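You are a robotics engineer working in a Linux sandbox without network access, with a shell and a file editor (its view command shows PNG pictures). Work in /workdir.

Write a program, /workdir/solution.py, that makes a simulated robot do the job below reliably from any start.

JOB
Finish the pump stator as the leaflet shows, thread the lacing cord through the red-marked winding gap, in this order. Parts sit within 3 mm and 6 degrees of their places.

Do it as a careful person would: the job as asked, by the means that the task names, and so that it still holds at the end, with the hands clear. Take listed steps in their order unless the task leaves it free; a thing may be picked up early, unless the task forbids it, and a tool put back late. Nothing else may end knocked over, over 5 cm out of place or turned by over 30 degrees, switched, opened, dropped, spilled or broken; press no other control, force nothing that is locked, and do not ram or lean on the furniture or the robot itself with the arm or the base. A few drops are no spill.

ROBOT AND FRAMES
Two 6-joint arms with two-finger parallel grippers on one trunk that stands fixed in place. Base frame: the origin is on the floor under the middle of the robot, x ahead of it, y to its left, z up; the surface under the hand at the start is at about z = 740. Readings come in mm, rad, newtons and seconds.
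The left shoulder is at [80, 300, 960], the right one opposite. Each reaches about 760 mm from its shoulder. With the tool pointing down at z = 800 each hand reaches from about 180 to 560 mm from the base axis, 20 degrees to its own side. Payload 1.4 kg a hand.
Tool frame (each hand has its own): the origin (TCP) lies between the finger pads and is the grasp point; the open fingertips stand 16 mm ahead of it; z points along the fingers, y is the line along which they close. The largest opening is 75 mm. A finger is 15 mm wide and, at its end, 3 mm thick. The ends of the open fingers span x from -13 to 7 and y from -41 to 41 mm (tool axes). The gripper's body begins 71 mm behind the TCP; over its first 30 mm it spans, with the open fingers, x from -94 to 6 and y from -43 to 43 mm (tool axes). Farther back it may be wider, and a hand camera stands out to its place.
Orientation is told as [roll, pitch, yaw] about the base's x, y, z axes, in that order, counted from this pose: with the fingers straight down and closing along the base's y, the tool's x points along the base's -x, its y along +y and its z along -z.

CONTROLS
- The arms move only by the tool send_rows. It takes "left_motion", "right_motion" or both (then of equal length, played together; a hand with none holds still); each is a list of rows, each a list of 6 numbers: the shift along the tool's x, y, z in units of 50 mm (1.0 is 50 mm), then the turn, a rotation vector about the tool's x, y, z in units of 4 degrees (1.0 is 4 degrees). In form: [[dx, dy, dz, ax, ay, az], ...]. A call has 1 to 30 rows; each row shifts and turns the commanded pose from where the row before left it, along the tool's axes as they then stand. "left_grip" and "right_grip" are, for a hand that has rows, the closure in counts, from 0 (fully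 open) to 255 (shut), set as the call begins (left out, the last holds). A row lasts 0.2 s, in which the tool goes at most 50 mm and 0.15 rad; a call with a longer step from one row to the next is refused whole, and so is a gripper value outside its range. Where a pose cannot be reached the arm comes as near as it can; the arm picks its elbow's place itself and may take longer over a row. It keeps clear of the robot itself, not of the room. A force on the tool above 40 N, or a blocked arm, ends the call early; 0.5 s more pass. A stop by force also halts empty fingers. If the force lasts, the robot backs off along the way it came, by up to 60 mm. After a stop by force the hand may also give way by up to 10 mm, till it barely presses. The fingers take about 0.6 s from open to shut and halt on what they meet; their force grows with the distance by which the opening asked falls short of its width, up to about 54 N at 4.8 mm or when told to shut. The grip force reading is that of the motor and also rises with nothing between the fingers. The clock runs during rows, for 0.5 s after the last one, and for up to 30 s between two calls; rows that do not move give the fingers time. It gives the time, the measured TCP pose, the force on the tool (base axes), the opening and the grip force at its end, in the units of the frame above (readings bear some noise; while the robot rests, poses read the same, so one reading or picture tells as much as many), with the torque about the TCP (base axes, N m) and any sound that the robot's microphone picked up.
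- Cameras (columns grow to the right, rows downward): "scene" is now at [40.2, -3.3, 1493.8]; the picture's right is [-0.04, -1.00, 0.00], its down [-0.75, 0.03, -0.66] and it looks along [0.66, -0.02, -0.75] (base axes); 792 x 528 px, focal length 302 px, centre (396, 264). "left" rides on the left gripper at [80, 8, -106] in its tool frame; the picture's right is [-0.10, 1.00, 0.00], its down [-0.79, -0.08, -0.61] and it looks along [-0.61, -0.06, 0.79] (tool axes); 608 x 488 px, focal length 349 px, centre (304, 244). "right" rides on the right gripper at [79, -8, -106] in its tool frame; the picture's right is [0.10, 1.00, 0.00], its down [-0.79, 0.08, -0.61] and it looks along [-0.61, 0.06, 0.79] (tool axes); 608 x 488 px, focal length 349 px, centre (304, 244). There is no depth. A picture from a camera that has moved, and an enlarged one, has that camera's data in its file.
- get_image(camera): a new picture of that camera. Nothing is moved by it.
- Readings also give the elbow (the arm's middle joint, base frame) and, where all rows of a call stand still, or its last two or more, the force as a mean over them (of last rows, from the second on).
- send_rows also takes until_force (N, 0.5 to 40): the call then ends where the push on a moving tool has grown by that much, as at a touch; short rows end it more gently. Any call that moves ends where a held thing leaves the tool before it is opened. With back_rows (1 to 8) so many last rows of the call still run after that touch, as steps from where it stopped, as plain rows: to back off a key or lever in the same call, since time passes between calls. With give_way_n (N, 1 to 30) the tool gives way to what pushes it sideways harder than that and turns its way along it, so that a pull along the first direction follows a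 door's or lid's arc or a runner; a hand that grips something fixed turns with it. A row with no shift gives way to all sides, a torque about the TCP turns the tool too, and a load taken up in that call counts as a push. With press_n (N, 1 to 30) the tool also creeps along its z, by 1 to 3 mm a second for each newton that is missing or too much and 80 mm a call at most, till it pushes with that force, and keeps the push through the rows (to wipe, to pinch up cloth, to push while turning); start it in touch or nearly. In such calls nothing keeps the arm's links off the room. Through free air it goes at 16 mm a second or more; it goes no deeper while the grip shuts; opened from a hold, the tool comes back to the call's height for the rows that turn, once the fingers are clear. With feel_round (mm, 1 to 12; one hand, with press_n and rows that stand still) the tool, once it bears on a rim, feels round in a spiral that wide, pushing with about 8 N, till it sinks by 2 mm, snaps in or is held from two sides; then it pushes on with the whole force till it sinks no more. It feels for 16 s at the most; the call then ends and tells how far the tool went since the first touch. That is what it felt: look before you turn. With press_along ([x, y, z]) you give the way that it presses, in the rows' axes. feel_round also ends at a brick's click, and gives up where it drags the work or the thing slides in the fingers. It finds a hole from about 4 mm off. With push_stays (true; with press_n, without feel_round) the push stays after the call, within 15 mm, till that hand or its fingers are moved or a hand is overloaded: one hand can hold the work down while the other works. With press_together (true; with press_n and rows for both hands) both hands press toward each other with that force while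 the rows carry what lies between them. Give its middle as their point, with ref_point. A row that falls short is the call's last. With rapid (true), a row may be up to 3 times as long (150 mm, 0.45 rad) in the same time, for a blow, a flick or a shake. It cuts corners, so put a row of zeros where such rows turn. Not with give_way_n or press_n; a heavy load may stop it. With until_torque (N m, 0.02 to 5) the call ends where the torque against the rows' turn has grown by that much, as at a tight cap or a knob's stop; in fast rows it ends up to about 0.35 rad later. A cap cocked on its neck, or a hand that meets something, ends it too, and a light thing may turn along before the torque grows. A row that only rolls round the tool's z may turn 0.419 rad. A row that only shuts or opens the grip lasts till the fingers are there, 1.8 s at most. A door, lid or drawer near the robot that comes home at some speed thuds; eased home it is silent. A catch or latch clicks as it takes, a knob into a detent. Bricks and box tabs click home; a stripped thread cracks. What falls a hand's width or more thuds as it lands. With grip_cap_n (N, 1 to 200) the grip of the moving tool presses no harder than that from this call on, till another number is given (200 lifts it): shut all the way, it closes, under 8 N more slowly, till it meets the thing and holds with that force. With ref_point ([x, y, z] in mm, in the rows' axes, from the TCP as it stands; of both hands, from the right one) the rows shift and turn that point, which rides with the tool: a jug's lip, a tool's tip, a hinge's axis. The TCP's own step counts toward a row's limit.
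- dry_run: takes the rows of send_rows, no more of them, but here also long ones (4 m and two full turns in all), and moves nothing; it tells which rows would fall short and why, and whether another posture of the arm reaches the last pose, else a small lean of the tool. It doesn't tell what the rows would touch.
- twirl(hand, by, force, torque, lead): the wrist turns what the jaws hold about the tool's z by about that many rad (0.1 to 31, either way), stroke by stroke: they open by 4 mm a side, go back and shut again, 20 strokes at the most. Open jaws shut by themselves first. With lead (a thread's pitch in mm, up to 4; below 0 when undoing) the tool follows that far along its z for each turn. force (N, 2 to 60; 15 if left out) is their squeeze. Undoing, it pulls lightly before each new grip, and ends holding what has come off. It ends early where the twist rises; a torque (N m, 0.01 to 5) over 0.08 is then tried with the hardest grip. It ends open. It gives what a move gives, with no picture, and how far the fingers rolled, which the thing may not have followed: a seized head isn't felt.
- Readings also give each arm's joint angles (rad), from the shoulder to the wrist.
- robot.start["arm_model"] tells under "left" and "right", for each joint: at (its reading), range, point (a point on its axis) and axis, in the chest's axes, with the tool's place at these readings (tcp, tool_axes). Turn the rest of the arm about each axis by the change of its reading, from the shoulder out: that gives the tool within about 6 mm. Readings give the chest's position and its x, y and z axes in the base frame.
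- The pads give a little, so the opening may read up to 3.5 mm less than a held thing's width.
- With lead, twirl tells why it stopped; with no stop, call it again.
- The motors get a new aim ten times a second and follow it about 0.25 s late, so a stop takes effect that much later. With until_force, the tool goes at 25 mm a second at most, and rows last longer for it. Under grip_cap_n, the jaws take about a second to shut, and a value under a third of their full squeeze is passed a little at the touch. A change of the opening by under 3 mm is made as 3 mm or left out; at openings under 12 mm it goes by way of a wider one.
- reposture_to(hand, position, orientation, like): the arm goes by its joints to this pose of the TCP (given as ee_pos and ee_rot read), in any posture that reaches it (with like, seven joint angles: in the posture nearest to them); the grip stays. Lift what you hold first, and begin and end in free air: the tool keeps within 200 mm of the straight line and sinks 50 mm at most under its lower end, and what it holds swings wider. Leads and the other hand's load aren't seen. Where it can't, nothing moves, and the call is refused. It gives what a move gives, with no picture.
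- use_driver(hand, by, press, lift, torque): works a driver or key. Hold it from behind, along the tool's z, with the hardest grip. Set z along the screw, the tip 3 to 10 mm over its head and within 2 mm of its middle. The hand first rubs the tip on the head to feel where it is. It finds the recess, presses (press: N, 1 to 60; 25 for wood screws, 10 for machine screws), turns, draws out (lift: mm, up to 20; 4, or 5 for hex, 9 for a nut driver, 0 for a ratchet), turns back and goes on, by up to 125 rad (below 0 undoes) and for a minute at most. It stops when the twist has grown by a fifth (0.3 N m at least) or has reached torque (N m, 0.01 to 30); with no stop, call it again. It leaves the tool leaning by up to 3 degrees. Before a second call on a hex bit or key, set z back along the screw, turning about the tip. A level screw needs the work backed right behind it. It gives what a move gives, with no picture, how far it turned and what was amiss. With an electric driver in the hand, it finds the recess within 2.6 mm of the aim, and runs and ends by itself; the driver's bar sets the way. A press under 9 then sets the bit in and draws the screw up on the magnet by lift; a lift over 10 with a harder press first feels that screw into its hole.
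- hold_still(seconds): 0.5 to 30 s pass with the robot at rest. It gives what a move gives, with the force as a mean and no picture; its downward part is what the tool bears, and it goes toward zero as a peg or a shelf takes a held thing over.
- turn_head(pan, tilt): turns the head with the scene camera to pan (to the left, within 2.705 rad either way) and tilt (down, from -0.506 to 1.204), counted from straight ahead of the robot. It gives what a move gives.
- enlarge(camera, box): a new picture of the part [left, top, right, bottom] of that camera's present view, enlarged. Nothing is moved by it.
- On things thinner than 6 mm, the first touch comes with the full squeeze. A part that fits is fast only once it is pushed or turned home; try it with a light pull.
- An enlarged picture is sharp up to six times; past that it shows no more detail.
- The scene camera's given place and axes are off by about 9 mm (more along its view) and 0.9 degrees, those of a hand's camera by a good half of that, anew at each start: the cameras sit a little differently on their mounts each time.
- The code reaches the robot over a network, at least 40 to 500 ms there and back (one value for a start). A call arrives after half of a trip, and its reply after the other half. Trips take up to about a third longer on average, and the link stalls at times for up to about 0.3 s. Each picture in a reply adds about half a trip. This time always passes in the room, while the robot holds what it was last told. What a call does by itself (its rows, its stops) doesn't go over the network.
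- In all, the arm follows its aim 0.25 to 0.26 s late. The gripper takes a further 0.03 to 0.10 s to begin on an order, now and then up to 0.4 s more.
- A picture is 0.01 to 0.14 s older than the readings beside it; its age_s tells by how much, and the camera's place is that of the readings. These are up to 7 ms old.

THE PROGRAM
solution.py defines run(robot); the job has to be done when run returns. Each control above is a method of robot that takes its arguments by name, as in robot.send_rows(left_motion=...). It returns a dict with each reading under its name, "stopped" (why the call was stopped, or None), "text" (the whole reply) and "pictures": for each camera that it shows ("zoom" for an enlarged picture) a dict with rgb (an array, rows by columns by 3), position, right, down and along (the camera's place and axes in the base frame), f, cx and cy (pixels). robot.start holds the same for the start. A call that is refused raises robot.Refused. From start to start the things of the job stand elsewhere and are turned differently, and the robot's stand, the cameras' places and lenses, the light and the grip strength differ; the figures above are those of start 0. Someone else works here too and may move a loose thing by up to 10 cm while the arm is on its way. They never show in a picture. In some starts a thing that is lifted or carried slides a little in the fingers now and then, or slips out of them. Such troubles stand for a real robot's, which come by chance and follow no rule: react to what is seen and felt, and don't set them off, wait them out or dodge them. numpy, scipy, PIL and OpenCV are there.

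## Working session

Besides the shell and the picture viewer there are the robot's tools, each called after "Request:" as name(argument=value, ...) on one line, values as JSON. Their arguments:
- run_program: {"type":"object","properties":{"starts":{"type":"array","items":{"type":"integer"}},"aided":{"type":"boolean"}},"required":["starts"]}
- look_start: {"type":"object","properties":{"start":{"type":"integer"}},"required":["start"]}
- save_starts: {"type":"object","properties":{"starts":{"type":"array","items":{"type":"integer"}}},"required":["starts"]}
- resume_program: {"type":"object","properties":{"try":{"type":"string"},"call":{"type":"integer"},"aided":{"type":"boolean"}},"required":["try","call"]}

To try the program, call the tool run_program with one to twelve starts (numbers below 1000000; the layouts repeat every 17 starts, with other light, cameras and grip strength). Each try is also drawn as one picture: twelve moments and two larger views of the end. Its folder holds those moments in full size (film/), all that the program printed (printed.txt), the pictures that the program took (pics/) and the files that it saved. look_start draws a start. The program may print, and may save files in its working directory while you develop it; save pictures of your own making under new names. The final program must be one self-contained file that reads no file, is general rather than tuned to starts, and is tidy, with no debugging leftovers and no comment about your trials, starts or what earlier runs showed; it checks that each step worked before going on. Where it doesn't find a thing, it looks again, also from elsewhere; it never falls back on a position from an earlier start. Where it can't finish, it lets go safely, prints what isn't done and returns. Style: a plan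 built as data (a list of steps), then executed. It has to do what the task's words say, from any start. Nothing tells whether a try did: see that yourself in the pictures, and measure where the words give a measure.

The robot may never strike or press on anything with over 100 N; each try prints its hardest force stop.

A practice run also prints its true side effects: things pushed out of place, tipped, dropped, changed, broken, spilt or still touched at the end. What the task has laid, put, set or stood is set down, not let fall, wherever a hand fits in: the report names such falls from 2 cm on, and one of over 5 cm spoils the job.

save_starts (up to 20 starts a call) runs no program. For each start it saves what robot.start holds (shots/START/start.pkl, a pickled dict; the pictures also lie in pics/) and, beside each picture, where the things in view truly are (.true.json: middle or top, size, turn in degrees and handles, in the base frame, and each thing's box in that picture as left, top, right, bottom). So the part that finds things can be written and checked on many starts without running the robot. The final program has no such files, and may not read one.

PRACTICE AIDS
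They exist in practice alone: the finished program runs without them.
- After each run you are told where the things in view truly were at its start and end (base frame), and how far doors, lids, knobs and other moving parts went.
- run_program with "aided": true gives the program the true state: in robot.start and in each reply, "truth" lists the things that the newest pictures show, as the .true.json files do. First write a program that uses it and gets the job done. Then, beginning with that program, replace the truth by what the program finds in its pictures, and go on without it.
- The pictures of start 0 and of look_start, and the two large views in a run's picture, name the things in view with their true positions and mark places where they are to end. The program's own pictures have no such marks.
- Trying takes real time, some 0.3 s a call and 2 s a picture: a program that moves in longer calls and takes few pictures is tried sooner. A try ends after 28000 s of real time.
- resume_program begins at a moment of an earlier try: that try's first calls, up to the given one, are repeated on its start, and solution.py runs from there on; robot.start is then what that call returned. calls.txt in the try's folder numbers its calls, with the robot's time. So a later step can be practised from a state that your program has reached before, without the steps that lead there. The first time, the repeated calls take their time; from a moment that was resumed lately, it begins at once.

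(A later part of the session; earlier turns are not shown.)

View /tmp/s.png

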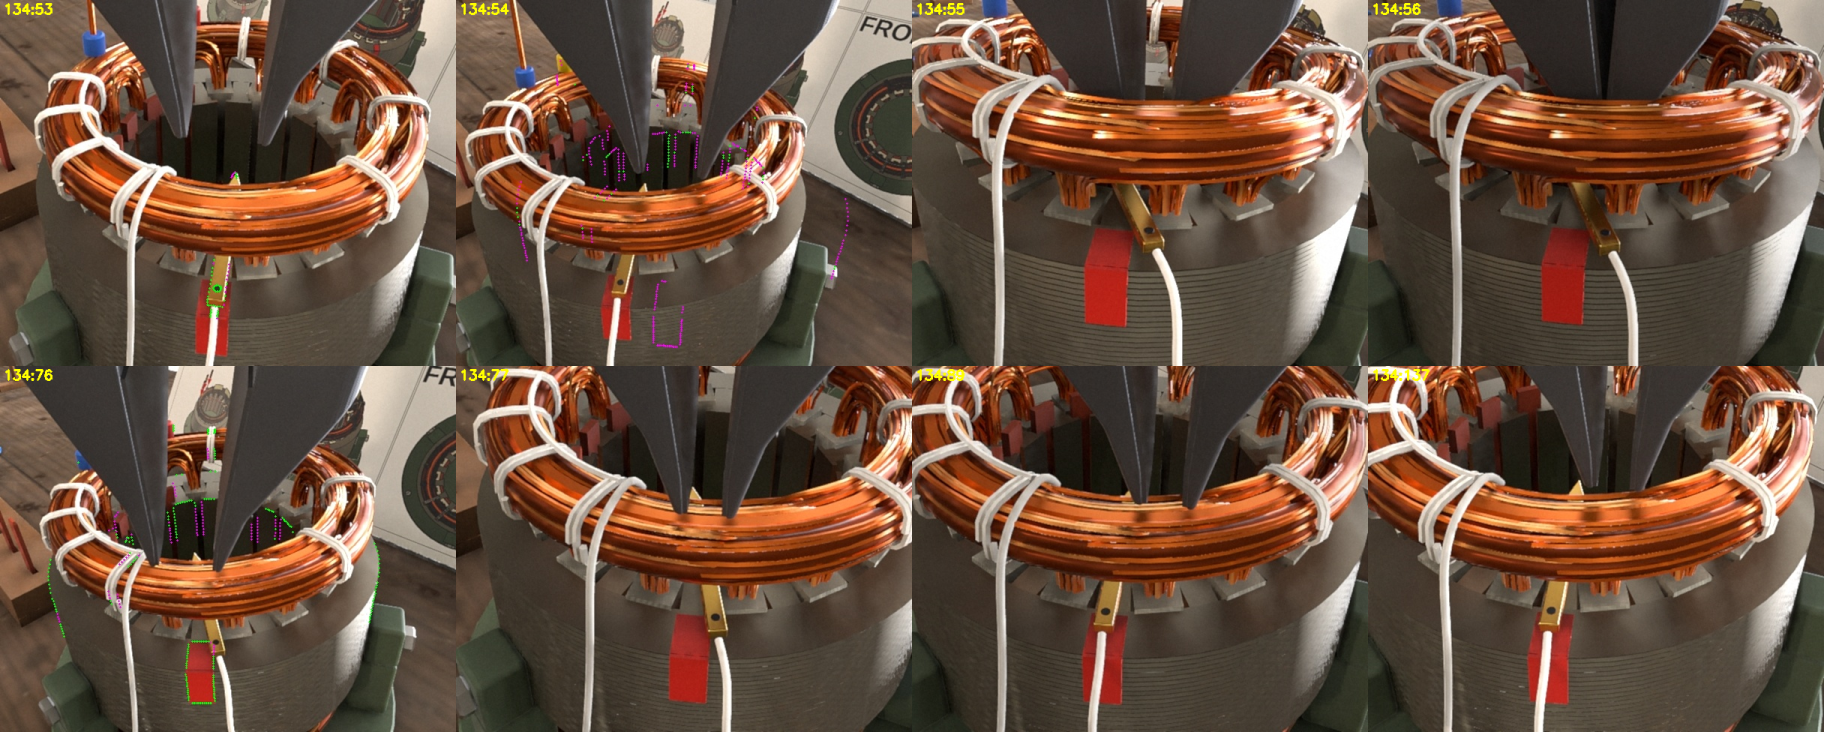

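```bash
cd /workdir/dev; cat geom.py body.py arm.py bench.py
```

```text
import collections
import contextlib
import functools
import heapq
import itertools

import cv2
import numpy as np
from scipy.spatial.transform import Rotation

# ---------------------------------------------------------------- geometry

X, Y, Z = np.eye(3)
HERE = np.eye(4)
POINTING_DOWN = np.diag([-1.0, 1.0, -1.0])


def rot(vector):
    return cv2.Rodrigues(np.asarray(vector, float))[0]


def rotvec(R):
    return Rotation.from_matrix(R).as_rotvec()


def pose(R=np.eye(3), p=(0, 0, 0)):
    T = np.eye(4)
    T[:3, :3], T[:3, 3] = R, p
    return T


def shift(*p):
    return pose(p=np.ravel(p))


def turn(axis, degrees):
    return pose(rot(np.asarray(axis) * np.radians(degrees)))


def inv(T):
    return pose(T[:3, :3].T, -T[:3, :3].T @ T[:3, 3])


def squared(T):
    """T with the rounding errors taken out of its axes."""
    return pose(Rotation.from_matrix(T[:3, :3]).as_matrix(), T[:3, 3])


def apply(T, points):
    return np.asarray(points, float) @ T[:3, :3].T + T[:3, 3]


def unit(v):
    return v / np.maximum(np.linalg.norm(v, axis=-1, keepdims=True), 1e-9)


def nudged(T, twist):
    """T shifted by twist[:3] and turned about its own origin by twist[3:], in the outer axes."""
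    return pose(rot(twist[3:]) @ T[:3, :3], T[:3, 3] + twist[:3])


def twist_to(A, B):
    return np.r_[B[:3, 3] - A[:3, 3], rotvec(B[:3, :3] @ A[:3, :3].T)]


def apart(A, B):
    """Distance (mm) and angle (degrees) between two poses."""
    twist = twist_to(A, B)
    return np.linalg.norm(twist[:3]), np.degrees(np.linalg.norm(twist[3:]))


def tool_axes(heading, tilt):
    """The tool leaning from straight down by tilt toward heading (degrees), closing level."""
    return turn(Z, heading) @ turn(Y, -tilt) @ pose(POINTING_DOWN)


def headed(way):
    """A frame with x along this way and y level."""
    level = unit(np.cross(Z, way))
    return pose(np.column_stack([way, level, np.cross(way, level)]))


def station(angle, radius=0.0, z=0.0):
    """A frame on the stator: x points outward, y along the circle, z up."""
    return turn(Z, angle) @ shift(radius, 0, z)


def spread(mm, degrees):
    return np.r_[np.ones(3) * mm, np.ones(3) * np.radians(degrees)]


def cross_matrix(v):
    return np.cross(np.eye(3), v)


def leverage(T, point):
    """How a pose at this point, fixed to frame T, moves with a twist in T's own axes."""
    R = T[:3, :3]
    return np.block([[R, -cross_matrix(point - T[:3, 3]) @ R], [np.zeros((3, 3)), R]])


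def box_distance(points, middle, half):
    beyond = np.abs(points - middle) - half
    return np.linalg.norm(np.maximum(beyond, 0), axis=-1) + np.minimum(beyond.max(-1), 0)


def rod_distance(points, a, b, radius):
    a, way = np.asarray(a, float), np.subtract(b, a)
    along = np.clip((points - a) @ way / (way @ way), 0, 1)
    return np.linalg.norm(points - a - along[..., None] * way, axis=-1) - radius


def line(a, b, step):
    return np.linspace(a, b, int(np.linalg.norm(np.subtract(b, a)) / step) + 2)
from shapes import *

# ---------------------------------------------------------------- the arm's build


class Linkage:
    """Joints: swing, shoulder, elbow, wrist pitch, wrist side, roll; all zero stands straight up."""

    LINKS = ((0, 0, 0), (20.0, 0, 0), (0, 0, 264.0), (0, 0, 252.2), (0, 0, 73.8), (0, 0, 0))
    AXES = (Z, Y, Y, Y, X, Z)
    TOOL = (43.5, 0, 166.7)
    LOW = np.array([-2.5, -1.5, 0.0, -1.29, -1.53, -2.05])
    HIGH = np.array([2.5, 2.05, 2.8, 1.77, 1.53, 2.05])
    TRUNK = 70.0
    FOOT, STAND = ((0, 0, -110), (0, 0, 5), 64), ((0, 0, -250), (106, 800, 149))

    def __init__(self, root):
        self.root = root

    def frames(self, joints):
        T, frames = self.root, []
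        for link, axis, angle in zip(self.LINKS, self.AXES, joints):
            T = T @ pose(rot(axis * angle), link)
            frames.append(T)
        return frames + [T @ shift(self.TOOL)]

    def tool(self, joints):
        return self.frames(joints)[-1]

    def solve(self, T):
        """The joint angles for tool poses, and how many mm the wrist could go farther out or nearer to the trunk."""
        upper, fore, last = (link[2] for link in self.LINKS[2:5])
        T = inv(self.root) @ T
        x, y, z = (T[..., :3, :] @ np.r_[np.negative(self.TOOL), 1]).T
        swing = np.arctan2(y, x)
        north, west, upward = (T[..., k, :3].T for k in range(3))
        forward, sideways = north * np.cos(swing) + west * np.sin(swing), west * np.cos(swing) - north * np.sin(swing)
        pitch = np.pi - np.arctan2(forward[2], -upward[2])
        side, roll = -np.arcsin(np.clip(sideways[2], -1, 1)), np.arctan2(sideways[0], sideways[1])
        ahead, up = np.hypot(x, y) - self.LINKS[1][0] - last * np.sin(pitch), z - last * np.cos(pitch)
        span = np.hypot(ahead, up)
        elbow = np.arccos(np.clip((span ** 2 - upper ** 2 - fore ** 2) / (2 * upper * fore), -1, 1))
        shoulder = np.arctan2(ahead, up) - np.arctan2(fore * np.sin(elbow), upper + fore * np.cos(elbow))
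        reach = np.minimum(upper + fore - span, np.minimum(x, x - last * np.sin(pitch) * np.cos(swing)) - self.TRUNK)
        return np.stack([swing, shoulder, elbow, pitch - shoulder - elbow, side, roll], -1), reach

    def spare(self, T, offsets=0.0):
        """What is left to the nearest limit, counting a degree of a joint as 2 mm of reach."""
        joints, reach = self.solve(T)
        below, above = joints - offsets - self.LOW, self.HIGH - joints + offsets
        return np.minimum(reach, 2 * np.degrees(np.minimum(np.delete(below, 2, -1).min(-1), above.min(-1))))

    def gap(self, balls):
        """From these balls to the arm's foot or the stand that it is on."""
        points = apply(inv(self.root), balls[:, :3])
        return (np.minimum(rod_distance(points, *self.FOOT), box_distance(points, *self.STAND)) - balls[:, 3]).min()


class Gripper:
    """The hand's shape in its tool frame."""

    FRONT, TIP, ROOT = 7.0, 16.0, -71.0
    BACK = ((-71, -47, -35, -19, -1, 16), (-88, -88, -64, -42, -24, -4.2))
    THICK = ((-71, -45, -40, -10.2, 16), (22, 22, 20.4, 7.9, 3.3))
    BODY = ((-44, 0, -79), (50, 43, 8))
    SHUT_TIP = level_ring((5.6, 3.3), 16) + X * 1.4
    MOTOR = ((-43.5, 0, -110), (-43.5, 0, -175), 31)

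    def __init__(self, side):
        self.side = side
        self.camera = np.array([90, 8 * side, -120.0])
        self.stick = (self.camera * (0, 1, 1) - X * 15, self.camera, 6)
        self.stored = {}

    def balls(self, opening):
        """Rows of centre and radius that cover its surface."""
        opening = round(opening)
        if opening not in self.stored:
            skin = []
            for z in np.r_[np.arange(self.TIP, -14, -2.0), np.arange(-14, self.ROOT, -3.0)]:
                back, thick = np.interp(z, *self.BACK), np.interp(z, *self.THICK)
                rim = [line((self.FRONT, 0, z), (self.FRONT, thick, z), 3),
                       line((self.FRONT, thick, z), (back, thick, z), 3 if z > -14 else 9),
                       line((back, thick, z), (back, 0, z), 4)]
                skin += [(np.vstack(rim) + Y * opening / 2) * (1, side, 1) for side in (-1, 1)]
            middle, half = np.array(self.BODY)
            corners = [middle + half * (x, y, 1) for x, y in ((1, 1), (1, -1), (-1, -1), (-1, 1), (1, 1))]
            skin += [line(a, b, 4) - Z * drop for a, b in zip(corners, corners[1:]) for drop in (0, 8, 16)]
            skin = np.vstack(skin)
            rods = [(line(a, b, radius / 2), radius) for a, b, radius in (self.MOTOR, self.stick)]
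            rods.append((self.camera[None], 16))
            self.stored[opening] = np.vstack([np.c_[skin, np.zeros(len(skin))]]
                                             + [np.c_[spots, np.full(len(spots), r)] for spots, r in rods])
        return self.stored[opening]

    def distance(self, points, opening):
        x, y, z = points.T
        beside = np.abs(y) - opening / 2
        finger = np.max([x - self.FRONT, (np.interp(z, *self.BACK) - x) * 0.65, -beside,
                         (beside - np.interp(z, *self.THICK)) * 0.92, z - self.TIP, self.ROOT - z], 0)
        return np.min([finger, box_distance(points, *self.BODY), rod_distance(points, *self.MOTOR),
                       rod_distance(points, *self.stick), np.linalg.norm(points - self.camera, axis=1) - 16], 0)


class Fingers:
    """The fingers' outline as their own camera sees it."""

    OUTER = ((7, 3.3, 16), (7, 7.86, -10.15), (7, 20.36, -40))
    INNER = ((7, 0, 16), (-4.15, 0, 16), (-24, 1.26, -1), (-42, 2.89, -19))

    def __init__(self, opening):
        rows = []
        for side in (-1, 1):
            for chain, outward in ((self.OUTER, Y * side), (self.INNER, Z - X / 2)):
                corners = (np.array(chain) + Y * opening / 2) * (1, side, 1)
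                rows += [edge(a + unit(b - a), b - unit(b - a), outward, EITHER, 1.2)
                         for a, b in zip(corners, corners[1:])]
        self.rows = np.vstack(rows)

    def edges(self, eye):
        return self.rows
from body import *

# ---------------------------------------------------------------- moving an arm


class Trouble(Exception):
    """A step did not work out."""


class Unreachable(Trouble):
    """An arm can't get to where it is wanted; nothing has moved."""


class Lost(Trouble):
    """A part is not where it should be."""

    def __init__(self, part):
        super().__init__(f"the {part.NAME} is not where it should be")
        self.part = part


class Arm:
    """An arm's readings, the joint angles it was last told, and what is known of its errors."""

    WIDEST = 75.0
    PLAY = np.radians([0.1, 0.06, 0.06, 0.12, 0.18, 0.2])

    def __init__(self, robot, name):
        self.robot, self.name = robot, name
        first, shoulder = np.add(robot.start["arm_model"][name]["point"][:2], robot.start["chest position"])
        self.on_base = Linkage(shift(first[0], first[1], shoulder[2]))
        self.linkage = Linkage(self.on_base.root)
        self.gripper = Gripper(np.sign(first[1]))
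        self.offsets, self.untrimmed = np.zeros(6), None
        self.note(robot.start)
        self.told = self.read.copy()
        picture = robot.start["pictures"][name]
        self.mount = inv(self.tool) @ View(picture).told
        self.lens = picture["f"], np.array(picture["rgb"].shape[1::-1])
        self.held = self.hold = self.in_hand = self.expected = self.partner = self.stopped = None

    def note(self, reply):
        R = Rotation.from_euler("xyz", reply[self.name + "_ee_rot"]).as_matrix() @ POINTING_DOWN
        self.read = self.on_base.solve(pose(R, reply[self.name + "_ee_pos"]))[0]
        self.opening = reply[self.name + "_opening"]
        self.force = np.array(reply.get(self.name + "_mean force", reply[self.name + "_wrist_force"]))

    @property
    def joints(self):
        return self.read + self.offsets

    @property
    def tool(self):
        return self.linkage.tool(self.joints)

    @property
    def aim(self):
        """Where the tool would be if the joints did just as they were told."""
        return self.linkage.tool(self.told + self.offsets)

    @property
    def lag(self):
        return twist_to(self.tool, self.aim)[:3]

    @property
    def camera(self):
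        return self.tool @ self.mount

    def joints_for(self, T):
        return self.linkage.solve(T)[0]

    def spare(self, T):
        return self.linkage.spare(T, self.offsets)

    def limbs(self, joints):
        frames = self.linkage.frames(joints)
        elbow, wrist, hand = (frames[k][:3, 3] for k in (2, 3, 4))
        return frames[-1], [(elbow, wrist, 38), (wrist, hand, 52), (hand, apply(frames[4], -X * 64), 38)]

    def balls(self, joints, opening, carrying=True):
        """The tool's pose, and rows of centre and radius that cover forearm, hand and load."""
        T, limbs = self.limbs(joints)
        hand = self.gripper.balls(opening)
        rows = [np.c_[apply(T, hand[:, :3]), hand[:, 3]]]
        rows += [np.insert(line(a, b, 25), 3, radius, 1) for a, b, radius in limbs]
        if self.held and carrying:
            rows.append(np.insert(apply(T @ self.in_hand, self.held.spots), 3, 0, 1))
        return T, np.vstack(rows)

    def distance(self, points, joints, opening):
        T, limbs = self.limbs(joints)
        found = np.min([rod_distance(points, *limb) for limb in limbs], 0)
        local = apply(inv(T), points)
        rough = np.linalg.norm(local - (0, 0, -70), axis=1) - 140
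        near = rough < 30
        rough[near] = self.gripper.distance(local[near], opening)
        return np.minimum(found, rough)

    def follow(self, path, opening=None, **options):
        """Run through these true joint angles, one row each; False if something stopped the arm."""
        if opening is not None:
            options[self.name + "_grip"] = int(np.clip(round(255 * (1 - opening / self.WIDEST)), 0, 255))
        for first in range(0, len(path), 30):
            chunk = np.array(path[first:first + 30]) - self.offsets
            poses = [self.linkage.tool(joints) for joints in [self.told, *chunk]]
            steps = [inv(a) @ b for a, b in zip(poses, poses[1:])]
            rows = [[*(step[:3, 3] / 50), *(np.degrees(rotvec(step[:3, :3])) / 4)] for step in steps]
            reply = self.robot.send_rows(**{self.name + "_motion": rows}, **options)
            trailing = self.told - self.read
            for arm in (self, self.partner):
                arm.note(reply)
            self.stopped = reply["stopped"] or ("out of reach" if "out of reach" in reply["text"] else None)
            self.told = self.read + trailing * (not reply["stopped"]) if self.stopped else chunk[-1]
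            for arm in (self, self.partner):
                slipped = f"({arm.name} hand): the held thing left" in (self.stopped or "")
                if arm.held and (slipped or arm.opening < arm.hold.width / 3 - 0.4):
                    arm.held.T = arm.tool @ arm.in_hand
                    raise Lost(arm.held)
            if self.stopped:
                return False
        return True

    def swing(self, start, goal, step=36.0):
        """Joint angles on the straight way between two postures, a row apart."""
        samples = [self.linkage.tool(joints) for joints in np.linspace(start, goal, 6)]
        gaps = np.array([apart(a, b) for a, b in zip(samples, samples[1:])])
        rows = 5 * max((gaps / (step, min(step / 5, 7.5))).max(), np.abs(goal - start).max() / 5 / 0.14)
        return list(np.linspace(start, goal, int(rows) + 2)[1:])

    def straight(self, start, goal, step=12.0):
        """Joint angles on the straight way between two tool poses."""
        distance, angle = apart(start, goal)
        rows = int(max(distance / step, angle / min(step / 2, 7))) + 1
        twist = twist_to(start, goal)
        return [self.joints_for(nudged(start, twist * (k + 1) / rows)) for k in range(rows)]

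    def glide(self, goal, step=12.0, pause=3, **options):
        path = self.straight(self.aim, goal, step)
        return self.follow(path + path[-1:] * pause, **options)

    def rest(self, rows=1, **options):
        return self.follow([self.told + self.offsets] * rows, **options)

    @property
    def trimmed(self):
        return self.untrimmed is not None

    def trim(self, T):
        """Correct the arm's place by T, for the neighbourhood of this posture."""
        if not self.trimmed:
            self.untrimmed = self.linkage.root
        self.linkage.root = squared(T @ self.linkage.root)

    def untrim(self):
        if self.trimmed:
            self.linkage.root, self.untrimmed = self.untrimmed, None

    def keep(self, part, hold):
        self.held, self.hold = part, hold
        self.in_hand = self.expected = inv(hold.T)

    def let_go(self, gape):
        self.held = None
        self.rest(4, opening=self.hold.width + gape)

    def sensitivity(self, point):
        """How a pose seen at this point shifts with each joint's offset and with the camera's mount."""
        frames = self.linkage.frames(self.joints)
        columns = []
        for T, axis in zip(frames, self.linkage.AXES):
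            axis = T[:3, :3] @ axis
            columns.append(np.r_[np.cross(axis, point - T[:3, 3]), axis])
        return np.hstack([np.array(columns).T, leverage(frames[-1], point)])


class Calibration:
    """A Kalman filter over the robot's place at the stator, its joint offsets and its camera mounts."""

    def __init__(self, arms):
        self.slices = {arm: slice(6 + 12 * k, 18 + 12 * k) for k, arm in enumerate(arms)}
        each = np.r_[np.radians([1.0, 1.0, 1.0, 2.5, 2.5, 2.5]), spread(6, 0.5)]
        self.P = np.diag(np.r_[12, 12, 3, np.radians([0.01, 0.01, 1.0]), each, each] ** 2)

    def move_base(self, T):
        for arm in self.slices:
            arm.linkage.root = T @ arm.linkage.root
            if arm.trimmed:
                arm.untrimmed = T @ arm.untrimmed

    def set_mount(self, arm, mount, covariance):
        arm.mount = mount
        block = slice(self.slices[arm].start + 6, self.slices[arm].stop)
        self.P[block, block] = covariance + np.diag(spread(0.3, 0.05) ** 2)

    def model(self, arm, point):
        H = np.zeros((6, len(self.P)))
        H[:, self.slices[arm]] = arm.sensitivity(point)
        H[:, :6] = np.eye(6)
        H[:3, 3:6] = -cross_matrix(point)
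        play = H[:, self.slices[arm]][:, :6] * arm.PLAY
        return H, play @ play.T + np.diag(spread(0.5, 0.1) ** 2)

    def doubt(self, arm, point):
        """The covariance of where this arm's camera would see a pose that is fixed to the bench."""
        H, noise = self.model(arm, point)
        return H @ self.P @ H.T + noise

    def learn(self, arm, seen, covariance):
        """Take in a sighting of the stator, given in the camera's frame."""
        total = np.zeros(len(self.P))
        for _ in range(3):
            found = arm.camera @ seen
            H, noise = self.model(arm, found[:3, 3])
            gain = self.P @ H.T @ np.linalg.inv(H @ self.P @ H.T + noise + 4 * covariance)
            change = gain @ (twist_to(found, HERE) + H @ total) - total
            total += change
            self.move_base(nudged(HERE, change[:6]))
            for each, block in self.slices.items():
                each.offsets = each.offsets + change[block][:6]
                each.mount = nudged(HERE, change[block][6:]) @ each.mount
        self.P = (np.eye(len(self.P)) - gain @ H) @ self.P
        joints = np.arange(6) + self.slices[arm].start
        self.P[joints, joints] += (0.3 * arm.PLAY) ** 2
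from arm import *

# ---------------------------------------------------------------- the bench: what stands where, and ways round it


class Bench:
    """Everything is told in the stator's frame. The room behind and to the left of the corner LEAFLET is kept clear."""

    LEAFLET = (125.0, -300.0)
    PARKED = np.radians([35, 5, 88, 87, 0, 0])
    DETOURS = ((50, 0), (25, 50), (110, 20), (70, 110), (190, 50), (0, 70), (150, 160))

    def __init__(self, robot):
        self.robot = robot
        self.arms = [Arm(robot, "left"), Arm(robot, "right")]
        self.arms[0].partner, self.arms[1].partner = self.arms[::-1]
        self.calibration = Calibration(self.arms)
        self.stator = Stator()
        self.parts, self.racks = [], {}
        self.chance = np.random.default_rng(0)

    def parked(self, arm):
        return self.PARKED * (arm.gripper.side, 1, 1, 1, 1, 1)

    @property
    def boxes(self):
        """The middles and half sizes of the boxes that make up the racks."""
        return [box for rack in self.racks.values() for box in rack]

    @property
    def holder(self):
        return next((arm for arm in self.arms if arm.held), None)

    def nearest(self, point):
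        return min(self.arms, key=lambda arm: np.linalg.norm(arm.linkage.root[:3, 3] - point))

    def standing(self, without=()):
        away = [*without, *(arm.held for arm in self.arms)]
        return [part for part in self.parts if part not in away and not part.lost]

    def gap(self, balls, without=()):
        """From these balls to the nearest thing on the bench, as far as that is under 30 mm."""
        points, radii = balls[:, :3], balls[:, 3]
        from_leaflet = np.maximum(self.LEAFLET[0] - points[:, 0], self.LEAFLET[1] - points[:, 1])
        gap = min(30, (np.minimum(points[:, 2] - BENCH, from_leaflet) - radii).min())
        things = [(self.stator.distance, HERE, np.zeros(3), (97, 97, 95))] if self.stator not in without else []
        things += [(part.distance, part.T, part.middle, part.half + 2) for part in self.standing(without)]
        things += [(None, HERE, *box) for box in self.boxes]
        for measure, T, middle, half in things:
            near = (np.abs(points - apply(T, middle)) - np.abs(T[:3, :3]) @ half).max(1) < gap + radii
            if near.any():
                local = apply(inv(T), points[near])
                gap = min(gap, ((measure(local) if measure else box_distance(local, middle, half)) - radii[near]).min())
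        return gap

    def clearance(self, arm, joints, opening=None, without=(), carrying=True):
        """The least gap between this arm, in this posture, and its stand or the things on the bench."""
        opening = arm.opening if opening is None else opening
        T, balls = arm.balls(joints, opening, carrying)
        gap = min(self.gap(balls, without), arm.linkage.gap(balls))
        if arm.held and carrying:
            gap = min(gap, arm.held.CORD - np.linalg.norm(apply(T @ arm.in_hand, Z * arm.held.LENGTH) - Stator.KNOT))
        spots = np.vstack([self.stator.spots] + [apply(part.T, part.spots) for part in self.standing(without)
                                                 if np.linalg.norm(part.centre - T[:3, 3]) < 200])
        return min(gap, arm.gripper.distance(apply(inv(T), spots), opening).min() - 1.5)

    def elbow_room(self, arm, joints, others=None, openings=None):
        """The least gap between the two arms."""
        other = arm.partner
        sides = list(zip((arm, other), (joints, other.joints if others is None else others),
                         openings or (arm.opening, other.opening)))
        gaps = []
        for first, second in (sides, sides[::-1]):
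            balls = first[0].balls(*first[1:], carrying=openings is None)[1]
            gaps.append((second[0].distance(balls[:, :3], *second[1:]) - balls[:, 3]).min())
        return min(gaps)

    def route(self, arm, goal):
        """A short clear way by the joints from where the arm is told to be to the goal, or None."""
        start = arm.told + arm.offsets
        gap = min(14, 0.7 * min(self.clearance(arm, start), self.clearance(arm, goal)) - 0.5)
        room = min(25, 0.7 * min(self.elbow_room(arm, start), self.elbow_room(arm, goal)) - 0.5)
        tools = [shift(Z * lift) @ arm.linkage.tool(end) @ shift(-Z * back) for end in (start, goal) for lift, back in self.DETOURS]
        tools = np.array(tools + [nudged(T, self.chance.normal(0, spread(35, 20))) for T in tools * 8])
        stops = np.vstack([start, goal, self.parked(arm), arm.joints_for(tools)[arm.spare(tools) > 2]])
        lengths = np.abs((stops[:, None] - stops) * (3, 3, 2, 1, 1, 0.5)).max(-1) + 0.3

        def free(joints):
            return self.clearance(arm, joints) > gap and self.elbow_room(arm, joints) > room

        queue, done = [(lengths[0, 1], 0, [0])], set()
        for _ in range(1500):
            while queue and queue[0][2][-1] in done:
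                heapq.heappop(queue)
            if not queue:
                break
            _, length, way = heapq.heappop(queue)
            if way[1:] and not free(stops[way[-1]]):
                done.add(way[-1])
            elif not way[1:] or all(map(free, self.chance.permutation(arm.swing(*stops[way[-2:]], 12)))):
                if way[-1] == 1:
                    log("route", way, _, gap, room)
                    return [joints for a, b in zip(stops[way], stops[way[1:]]) for joints in arm.swing(a, b) + [b]][:-1]
                done.add(way[-1])
                for k, step in enumerate(lengths[way[-1]]):
                    heapq.heappush(queue, (length + step + (k != 1) * 1.5 * lengths[k, 1], length + step, way + [k]))
        return None

    def park(self, arm):
        self.travel(arm, self.parked(arm))

    def withdraw(self, arm):
        """Take a hand away from whatever it is near, by the roomiest straight way."""
        if self.clearance(arm, arm.joints) > 15 and self.elbow_room(arm, arm.joints) > 25:
            return
        back, outward = -arm.tool[:3, 2], unit(arm.tool[:3, 3] * (1, 1, 0))

        def room(way):
            tools = np.array([shift(way * distance) @ arm.tool for distance in range(5, 56, 10)])
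            gaps = [min(self.clearance(arm, joints), self.elbow_room(arm, joints), 8) for joints in arm.joints_for(tools)]
            return sum(gaps) + min(arm.spare(tools).min(), 0)

        way = max((Z, back, unit(Z + back), outward, unit(Z - outward)), key=room)
        arm.glide(shift(way * 55) @ arm.tool, 6)

    def travel(self, arm, goal, opening=None, insist=True):
        """Take the arm to these joint angles, sending the other arm aside if it is in the way."""
        other = arm.partner
        if opening is None and np.abs(arm.told + arm.offsets - goal).max() < 0.01:
            return
        movable = insist and not other.held and np.abs(other.joints - self.parked(other)).max() > 0.1
        path = None if movable and self.elbow_room(arm, goal) < 70 else self.route(arm, goal)
        if path is None and movable:
            self.travel(other, self.parked(other), insist=False)
            path = self.route(arm, goal)
        if path is None:
            raise Unreachable(f"no clear way for the {arm.name} arm")
        arm.untrim()
        if not arm.follow(path + [goal] * 4, opening):
            raise Trouble(f"the {arm.name} arm was stopped: {arm.stopped}")
```

```bash
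cd /workdir/dev; cat lace.py job.py drive.py; cat drive.json
```

```text
from work import *

# ---------------------------------------------------------------- threading the cord


def bodkin_pose(tail, yaw, pitch):
    """The bodkin with its tail here, turned from the gap's line by yaw and its point raised by pitch."""
    return shift(tail) @ turn(Z, Stator.GAP + yaw) @ turn(Y, 90 + pitch) @ shift(-Z * Bodkin.LENGTH)


class Lacer(Fitter):
    PULL = 22.0
    PUSHER = shift(Gripper.BACK[1][-1], 0, Gripper.TIP) @ inv(tool_axes(0, 54))
    WIDE, NARROW = 18.0, 8.0

    def push_on(self, seat):
        """Close the fingers loosely round the cord, and push the bodkin in by its tail as far as the stack's rim lets them."""
        arm, part = seat.arm, seat.part
        # The push begins low, with the fingers' upright edge, as their sloping end would lever the tail down over the rim.
        goal = station(Stator.GAP, Stator.OUTSIDE - 3.5, 3) @ turn(Z, 180)
        behind = (part.tail + 3 * seat.out - goal[:3, 3]) * (1, 1, 0)
        start = shift(behind - Z * (behind @ seat.out) / 3) @ goal @ inv(self.PUSHER)
        if apart(arm.tool, start)[0] > 25:
            self.travel(arm, arm.joints_for(shift(Z * 20 + seat.out * 12) @ start), 16)
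            self.sight_stator(self.photo(arm, part.tail, 150), 12)
        self.settle(arm, seat.over(start, 11), 2)
        self.lead(arm, HERE, start, -seat.out, 3, seat.FORCE)
        log("pinch", view=self.photo(arm.partner, part.tail, 120))
        arm.rest(4, opening=2.6)
        log("cord", arm.opening)
        self.lead(arm, self.PUSHER, goal, unit(Z / 3 - seat.out), 4, seat.FORCE, 0.4)
        log("pushed", view=self.photo(arm.partner, part.centre, 120))
        arm.rest(4, opening=12)
        arm.glide(seat.over(arm.aim, 8), 5, 0)
        arm.glide(shift(Z * 35 + seat.out * 12) @ arm.aim, 8, 0)

    def bore_poses(self, seat):
        """The tool's poses in the bore, as near the gap as its fingers get when they are wide and when they are narrow."""
        arm = seat.arm
        for tilt in range(22, 48, 2):
            tools = [station(Stator.GAP, radius, -3) @ tool_axes(180, tilt) @ shift(-Gripper.FRONT, 0, -Gripper.TIP)
                     for radius in range(29, 8, -1)]
            poses = [next((tool for tool in tools if self.room_at(arm, tool, opening, seat.part) > gap), None)
                     for opening, gap in ((self.WIDE, 1.2), (self.NARROW, -1.0))]
            if poses[0] is not None and arm.spare(poses[0]) > 8:
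                log("bore", tilt, [apply(T, (7, 0, 16)) @ seat.out for T in poses], arm.spare(poses[0]))
                return poses
        raise Trouble("the bodkin's point can't be reached")

    def look_over(self, seat, tool):
        """From over the ring, find how far the bodkin still stands out of the gap; a point that is off its line is pushed back."""
        arm = seat.arm
        for _ in range(5):
            self.travel(arm, arm.joints_for(shift(Z * 55 + seat.out * 40) @ tool), self.WIDE)
            self.sight_stator(self.photo(arm, Z * 15 + seat.out * 25, 170), 12)
            self.examine(seat, [arm.partner] * 3)
            push = seat.remedy(seat.part)
            if not push:
                return seat.offset(seat.part.T)[0]
            self.nudge(seat, *push)
        raise Trouble("the bodkin's point stays off the gap's line")

    def take_point(self, seat, wide, narrow):
        """Grip the bodkin behind its taper, where it stands out into the bore."""
        arm, part = seat.arm, seat.part
        arm.glide(shift(Z * 52 + seat.out * 22) @ wide, pause=0)
        self.settle(arm, shift(Z * 3) @ wide @ shift(-Z * 18), 2.5)
        self.sight_stator(self.photo(arm, Z * 15 + seat.out * 25, 150), 4)
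        self.lead(arm, HERE, wide, wide[:3, 2], 4, seat.FORCE)
        arm.rest(3, opening=self.NARROW)
        arm.glide(narrow @ inv(arm.tool) @ arm.aim, 2)
        log("astride", twist_to(narrow, arm.tool), arm.force, view=self.photo(arm, part.centre, 100))
        arm.rest(4, opening=0)
        log("closed", arm.opening, twist_to(narrow, arm.tool), arm.force, view=self.photo(arm, part.centre, 100))
        if arm.opening < 1.2:
            arm.rest(3, opening=self.NARROW)
            arm.glide(shift(Z * 52 + seat.out * 22) @ wide, 8)
            return False
        part.T = shift(-Z * 5) @ seat.over(seat.T, seat.offset(part.T)[0])
        arm.keep(part, Hold(inv(part.T) @ arm.tool, arm.opening + 1.5))
        return True

    def change_ends(self, seat):
        """Bring the bodkin, let go in the gap, into the fingers by its point."""
        wide, narrow = self.bore_poses(seat)
        edge = apply(narrow, (Gripper.FRONT, 0, Gripper.TIP - 5)) @ seat.out
        tools = [seat.arm.tool, wide, shift(Z * 55 + seat.out * 40) @ wide]
        self.post(seat.arm, tools, apply(seat.T, seat.part.spine(*seat.part.SHOWN)), seat.part)
        for attempt in range(6):
            self.push_on(seat)
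            bite = edge - (Stator.OUTSIDE - Bodkin.LENGTH + self.look_over(seat, wide))
            log("bite", bite)
            checkpoint(self, "pushed")
            if bite > 11 - 2 * attempt:
                if self.take_point(seat, wide, narrow):
                    return
                self.look_over(seat, wide)
        raise Trouble("the fingers keep missing the bodkin's point")

    def pull(self, arm, goal):
        """Take the held bodkin to this pose, making up for what the arm trails by."""
        if not arm.held:
            raise Trouble("the bodkin has slipped from the fingers")
        if not arm.glide(shift(np.clip(arm.lag, -6, 6)) @ goal @ inv(arm.in_hand), 4.5, until_force=self.PULL):
            raise Trouble(f"the cord would not run: {arm.stopped}")
        arm.held.T = arm.tool @ arm.in_hand
        log("pulled", arm.held.tail, arm.force, arm.opening, view=self.photo(None, (arm.held.tail + (-50, -50, 0)) / 2, 260))
        log_truth("bodkin")

    def resting_way(self, arm):
        """The held bodkin's way down to a free spot, on the side away from the separators and past the gap if it can be."""
        out, options = station(Stator.GAP)[:3, 0], []
        for angle, radius, yaw in itertools.product(range(150, 240, 10), range(110, 170, 10), range(-45, 76, 15)):
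            tail = station(angle, radius, BENCH + 2)[:3, 3]
            way = np.array([bodkin_pose(tail + Z * height, yaw, pitch) for height, pitch in ((215, 20), (120, 14), (60, 8), (18, 4))])
            if arm.spare(way @ inv(arm.in_hand)).min() > 15:
                options.append((max(tail @ out, 45) + radius + abs(yaw) / 5, len(options), way))
        for _, _, way in sorted(options):
            if all(self.clearance(arm, joints) > 12 for joints in arm.joints_for(way @ inv(arm.in_hand))):
                return way
        raise Trouble("there is no place to lay the bodkin")

    def draw_out(self, seat):
        """Take the bodkin by its point and draw it into the bore, raising the point as the tail comes clear of the ring."""
        if not seat.part.seated:
            self.fit(seat)
        if not seat.arm.held:
            self.change_ends(seat)
        self.park(seat.arm.partner)
        for radius, height, pitch in ((58, 6, 5), (44, 8, 14), (26, 9, 24)):
            if seat.part.tail @ seat.out > radius:
                self.pull(seat.arm, bodkin_pose(seat.out * radius + Z * height, 0, pitch))
        if seat.part.tail @ seat.out > Stator.BORE - 5:
            raise Trouble("the bodkin sticks in the gap")
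        seat.part.seated = False

    def draw_through(self, seat):
        """Lift the bodkin out of the bore, and on till the cord's slack has come through the gap."""
        arm = seat.arm
        tops = [bodkin_pose(seat.out * radius + Z * 200, 0, pitch) for radius in (70, 35) for pitch in (30, 20, 40)]
        if seat.part.tail[2] < 40:
            self.pull(arm, bodkin_pose(seat.out * 26 + Z * 50, 0, 26))
        self.pull(arm, max(tops, key=lambda top: min(arm.spare(top @ inv(arm.in_hand)), 30)))
        checkpoint(self, "drawn")

    def lay_down(self, seat):
        arm = seat.arm
        if arm.held:
            for goal in self.resting_way(arm):
                self.pull(arm, goal)
            self.lead(arm, arm.in_hand, shift(-Z * 26) @ goal, -Z, 3)
            seat.part.T = shift(-Z * 18) @ goal
            self.back_off(arm, 20)
from lace import *

# ---------------------------------------------------------------- the job


class Job(Lacer):
    KIT = {BlueSleeve: 1, YellowSleeve: 1, RedSleeve: 1, Separator: 3, Wedge: 6}
    TRIES = 6

    def find_cameras(self):
        """Raise the arms out of the head's view, and find each hand's camera on its mount."""
        for arm in self.arms:
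            found = self.find_mount(arm)
            arm.follow(arm.swing(arm.told, self.parked(arm)))
            for roll in (0, 0.5, -0.5, 1, -1):
                if not found:
                    rolled = self.parked(arm) + (0, 0, 0, 0, 0, roll)
                    arm.follow(arm.swing(arm.told, rolled) + [rolled] * 2)
                    found = self.find_mount(arm)
            if not found:
                raise Trouble(f"the {arm.name} camera can't make out its fingers")

    def face_stator(self):
        if not self.find_stator():
            for pan, tilt in itertools.product((0, 0.35, -0.35), (0.85, 0.65)):
                self.robot.turn_head(pan=pan, tilt=tilt)
                if self.find_stator():
                    return
            raise Trouble("the stator is not to be seen")

    def find_parts(self):
        self.survey(self.KIT)
        self.parts.append(Bodkin(shift(self.racks[Separator][-3][0] + Z * 14) @ turn(Z, 90) @ Bodkin.lying()))

    def find_bodkin(self):
        self.find(next(part for part in self.parts if isinstance(part, Bodkin)))

    def clear_hands(self):
        for arm in self.arms:
            self.park(arm)

    def recover(self, trouble):
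        """Get the hands free after a step has gone wrong; a part that slipped out at its seat may have gone in."""
        if isinstance(trouble, Lost):
            trouble.part.lost = not trouble.part.seated
            for arm in self.arms:
                if arm.held is trouble.part:
                    arm.held = None
        for arm in self.arms:
            if not (arm.held and isinstance(arm.held, Bodkin) and arm.held.seated):
                self.withdraw(arm)

    def give_up(self, trouble):
        for action in (functools.partial(self.recover, trouble), lambda: self.holder and self.put_away(self.holder), self.clear_hands):
            with contextlib.suppress(Trouble, self.robot.Refused):
                action()

    def attempt(self, step):
        """Carry out a step, anew after each trouble; gives the last trouble if it could not be done."""
        trouble = None
        for _ in range(self.TRIES):
            try:
                if trouble:
                    self.recover(trouble)
                return step.action(self, *step.arguments)
            except (Trouble, ArithmeticError, LookupError, ValueError, self.robot.Refused) as error:
                trouble = error
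                log("TROUBLE", trouble, traceback.format_exc(), view=self.photo(None, np.array([-60, -60, -50.0]), 450) if hasattr(self, "head") else None)
                checkpoint(self, "trouble")
        return trouble


Step = collections.namedtuple("Step", "name action arguments", defaults=((),))


def plan(job):
    gap = Gap()
    seats = [*map(Slot, Stator.OPEN_SLOTS[::-1]), *map(Pocket, Stator.POCKETS), *map(Lead, (RedSleeve, YellowSleeve, BlueSleeve))]
    return [Step("finding the hands' cameras", Job.find_cameras),
            Step("finding the stator", Job.face_stator),
            *(Step(f"measuring the {arm.name} arm", Job.calibrate, (arm,)) for arm in job.arms),
            Step("finding the parts", Job.find_parts),
            *(Step(seat.name, Job.fit, (seat,)) for seat in seats),
            Step("finding the bodkin", Job.find_bodkin),
            Step(gap.name, Job.fit, (gap,)),
            Step("drawing the bodkin out of the gap", Job.draw_out, (gap,)),
            Step("drawing the cord through", Job.draw_through, (gap,)),
            Step("laying the bodkin down", Job.lay_down, (gap,)),
            Step("clearing the hands", Job.clear_hands)]


def run(robot):
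    job = Job(robot)
    steps = plan(job)
    for index, step in enumerate(steps):
        trouble = job.attempt(step)
        if trouble:
            job.give_up(trouble)
            print(f"Stopped because {trouble}. Not done: {'; '.join(step.name for step in steps[index:])}.")
            return
    print("The stator is finished and the cord is threaded.")
"""development driver: runs job.plan with logging, checkpoints, step choice and resuming (see drive.json)"""
import devlog,traceback,os,json,builtins,resource
builtins.traceback=traceback
from job import *
def run(robot):
    start=os.getcwd().split('start')[-1].split('_')[0]
    conf=json.load(open('/workdir/dev/drive.json')); conf={**conf.get('all',{}),**conf.get(start,{})}
    robot=devlog.Spy(robot); devlog.STATE['limit']=conf.get('limit',7000); devlog.STATE['held']=conf.get('held'); devlog.STATE['light']=conf.get('light')
    try:
        if 'resume' in conf:
            job=devlog.restore(robot,*conf['resume'],Job)
        else:
            job=Job(robot); job.steps=plan(job); job.index=0
        if 'before' in conf: exec(conf['before'])
        while job.index<len(job.steps):
            step=job.steps[job.index]
            if job.index not in conf.get('skip',[]) and job.index<conf.get('stop',99):
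                log('=====',job.index,step.name,'cpu',round(__import__('time').process_time()),'MB',resource.getrusage(resource.RUSAGE_SELF).ru_maxrss//1024)
                checkpoint(job,f'step {job.index}')
                if str(job.index) in conf.get('at',{}): exec(conf['at'][str(job.index)],{**globals(),'job':job,'step':step})
                trouble=job.attempt(step)
                if trouble:
                    log('GAVE UP',step.name,trouble); print('gave up',step.name,trouble)
                    job.give_up(trouble)
                    if job.index<5 or job.index>16 or conf.get('halt'): break
            job.index+=1
        if 'after' in conf: exec(conf['after'])
        log('end',view=job.photo(None,np.array([-40,0,-20.]),260)); log_truth('ALL')
    except Exception:
        log(traceback.format_exc()); print('exception')
{"all":{"limit":9000,"light":1,"skip":[5,6,7,8,9,10,11,12,13,14,15,16]}}
```

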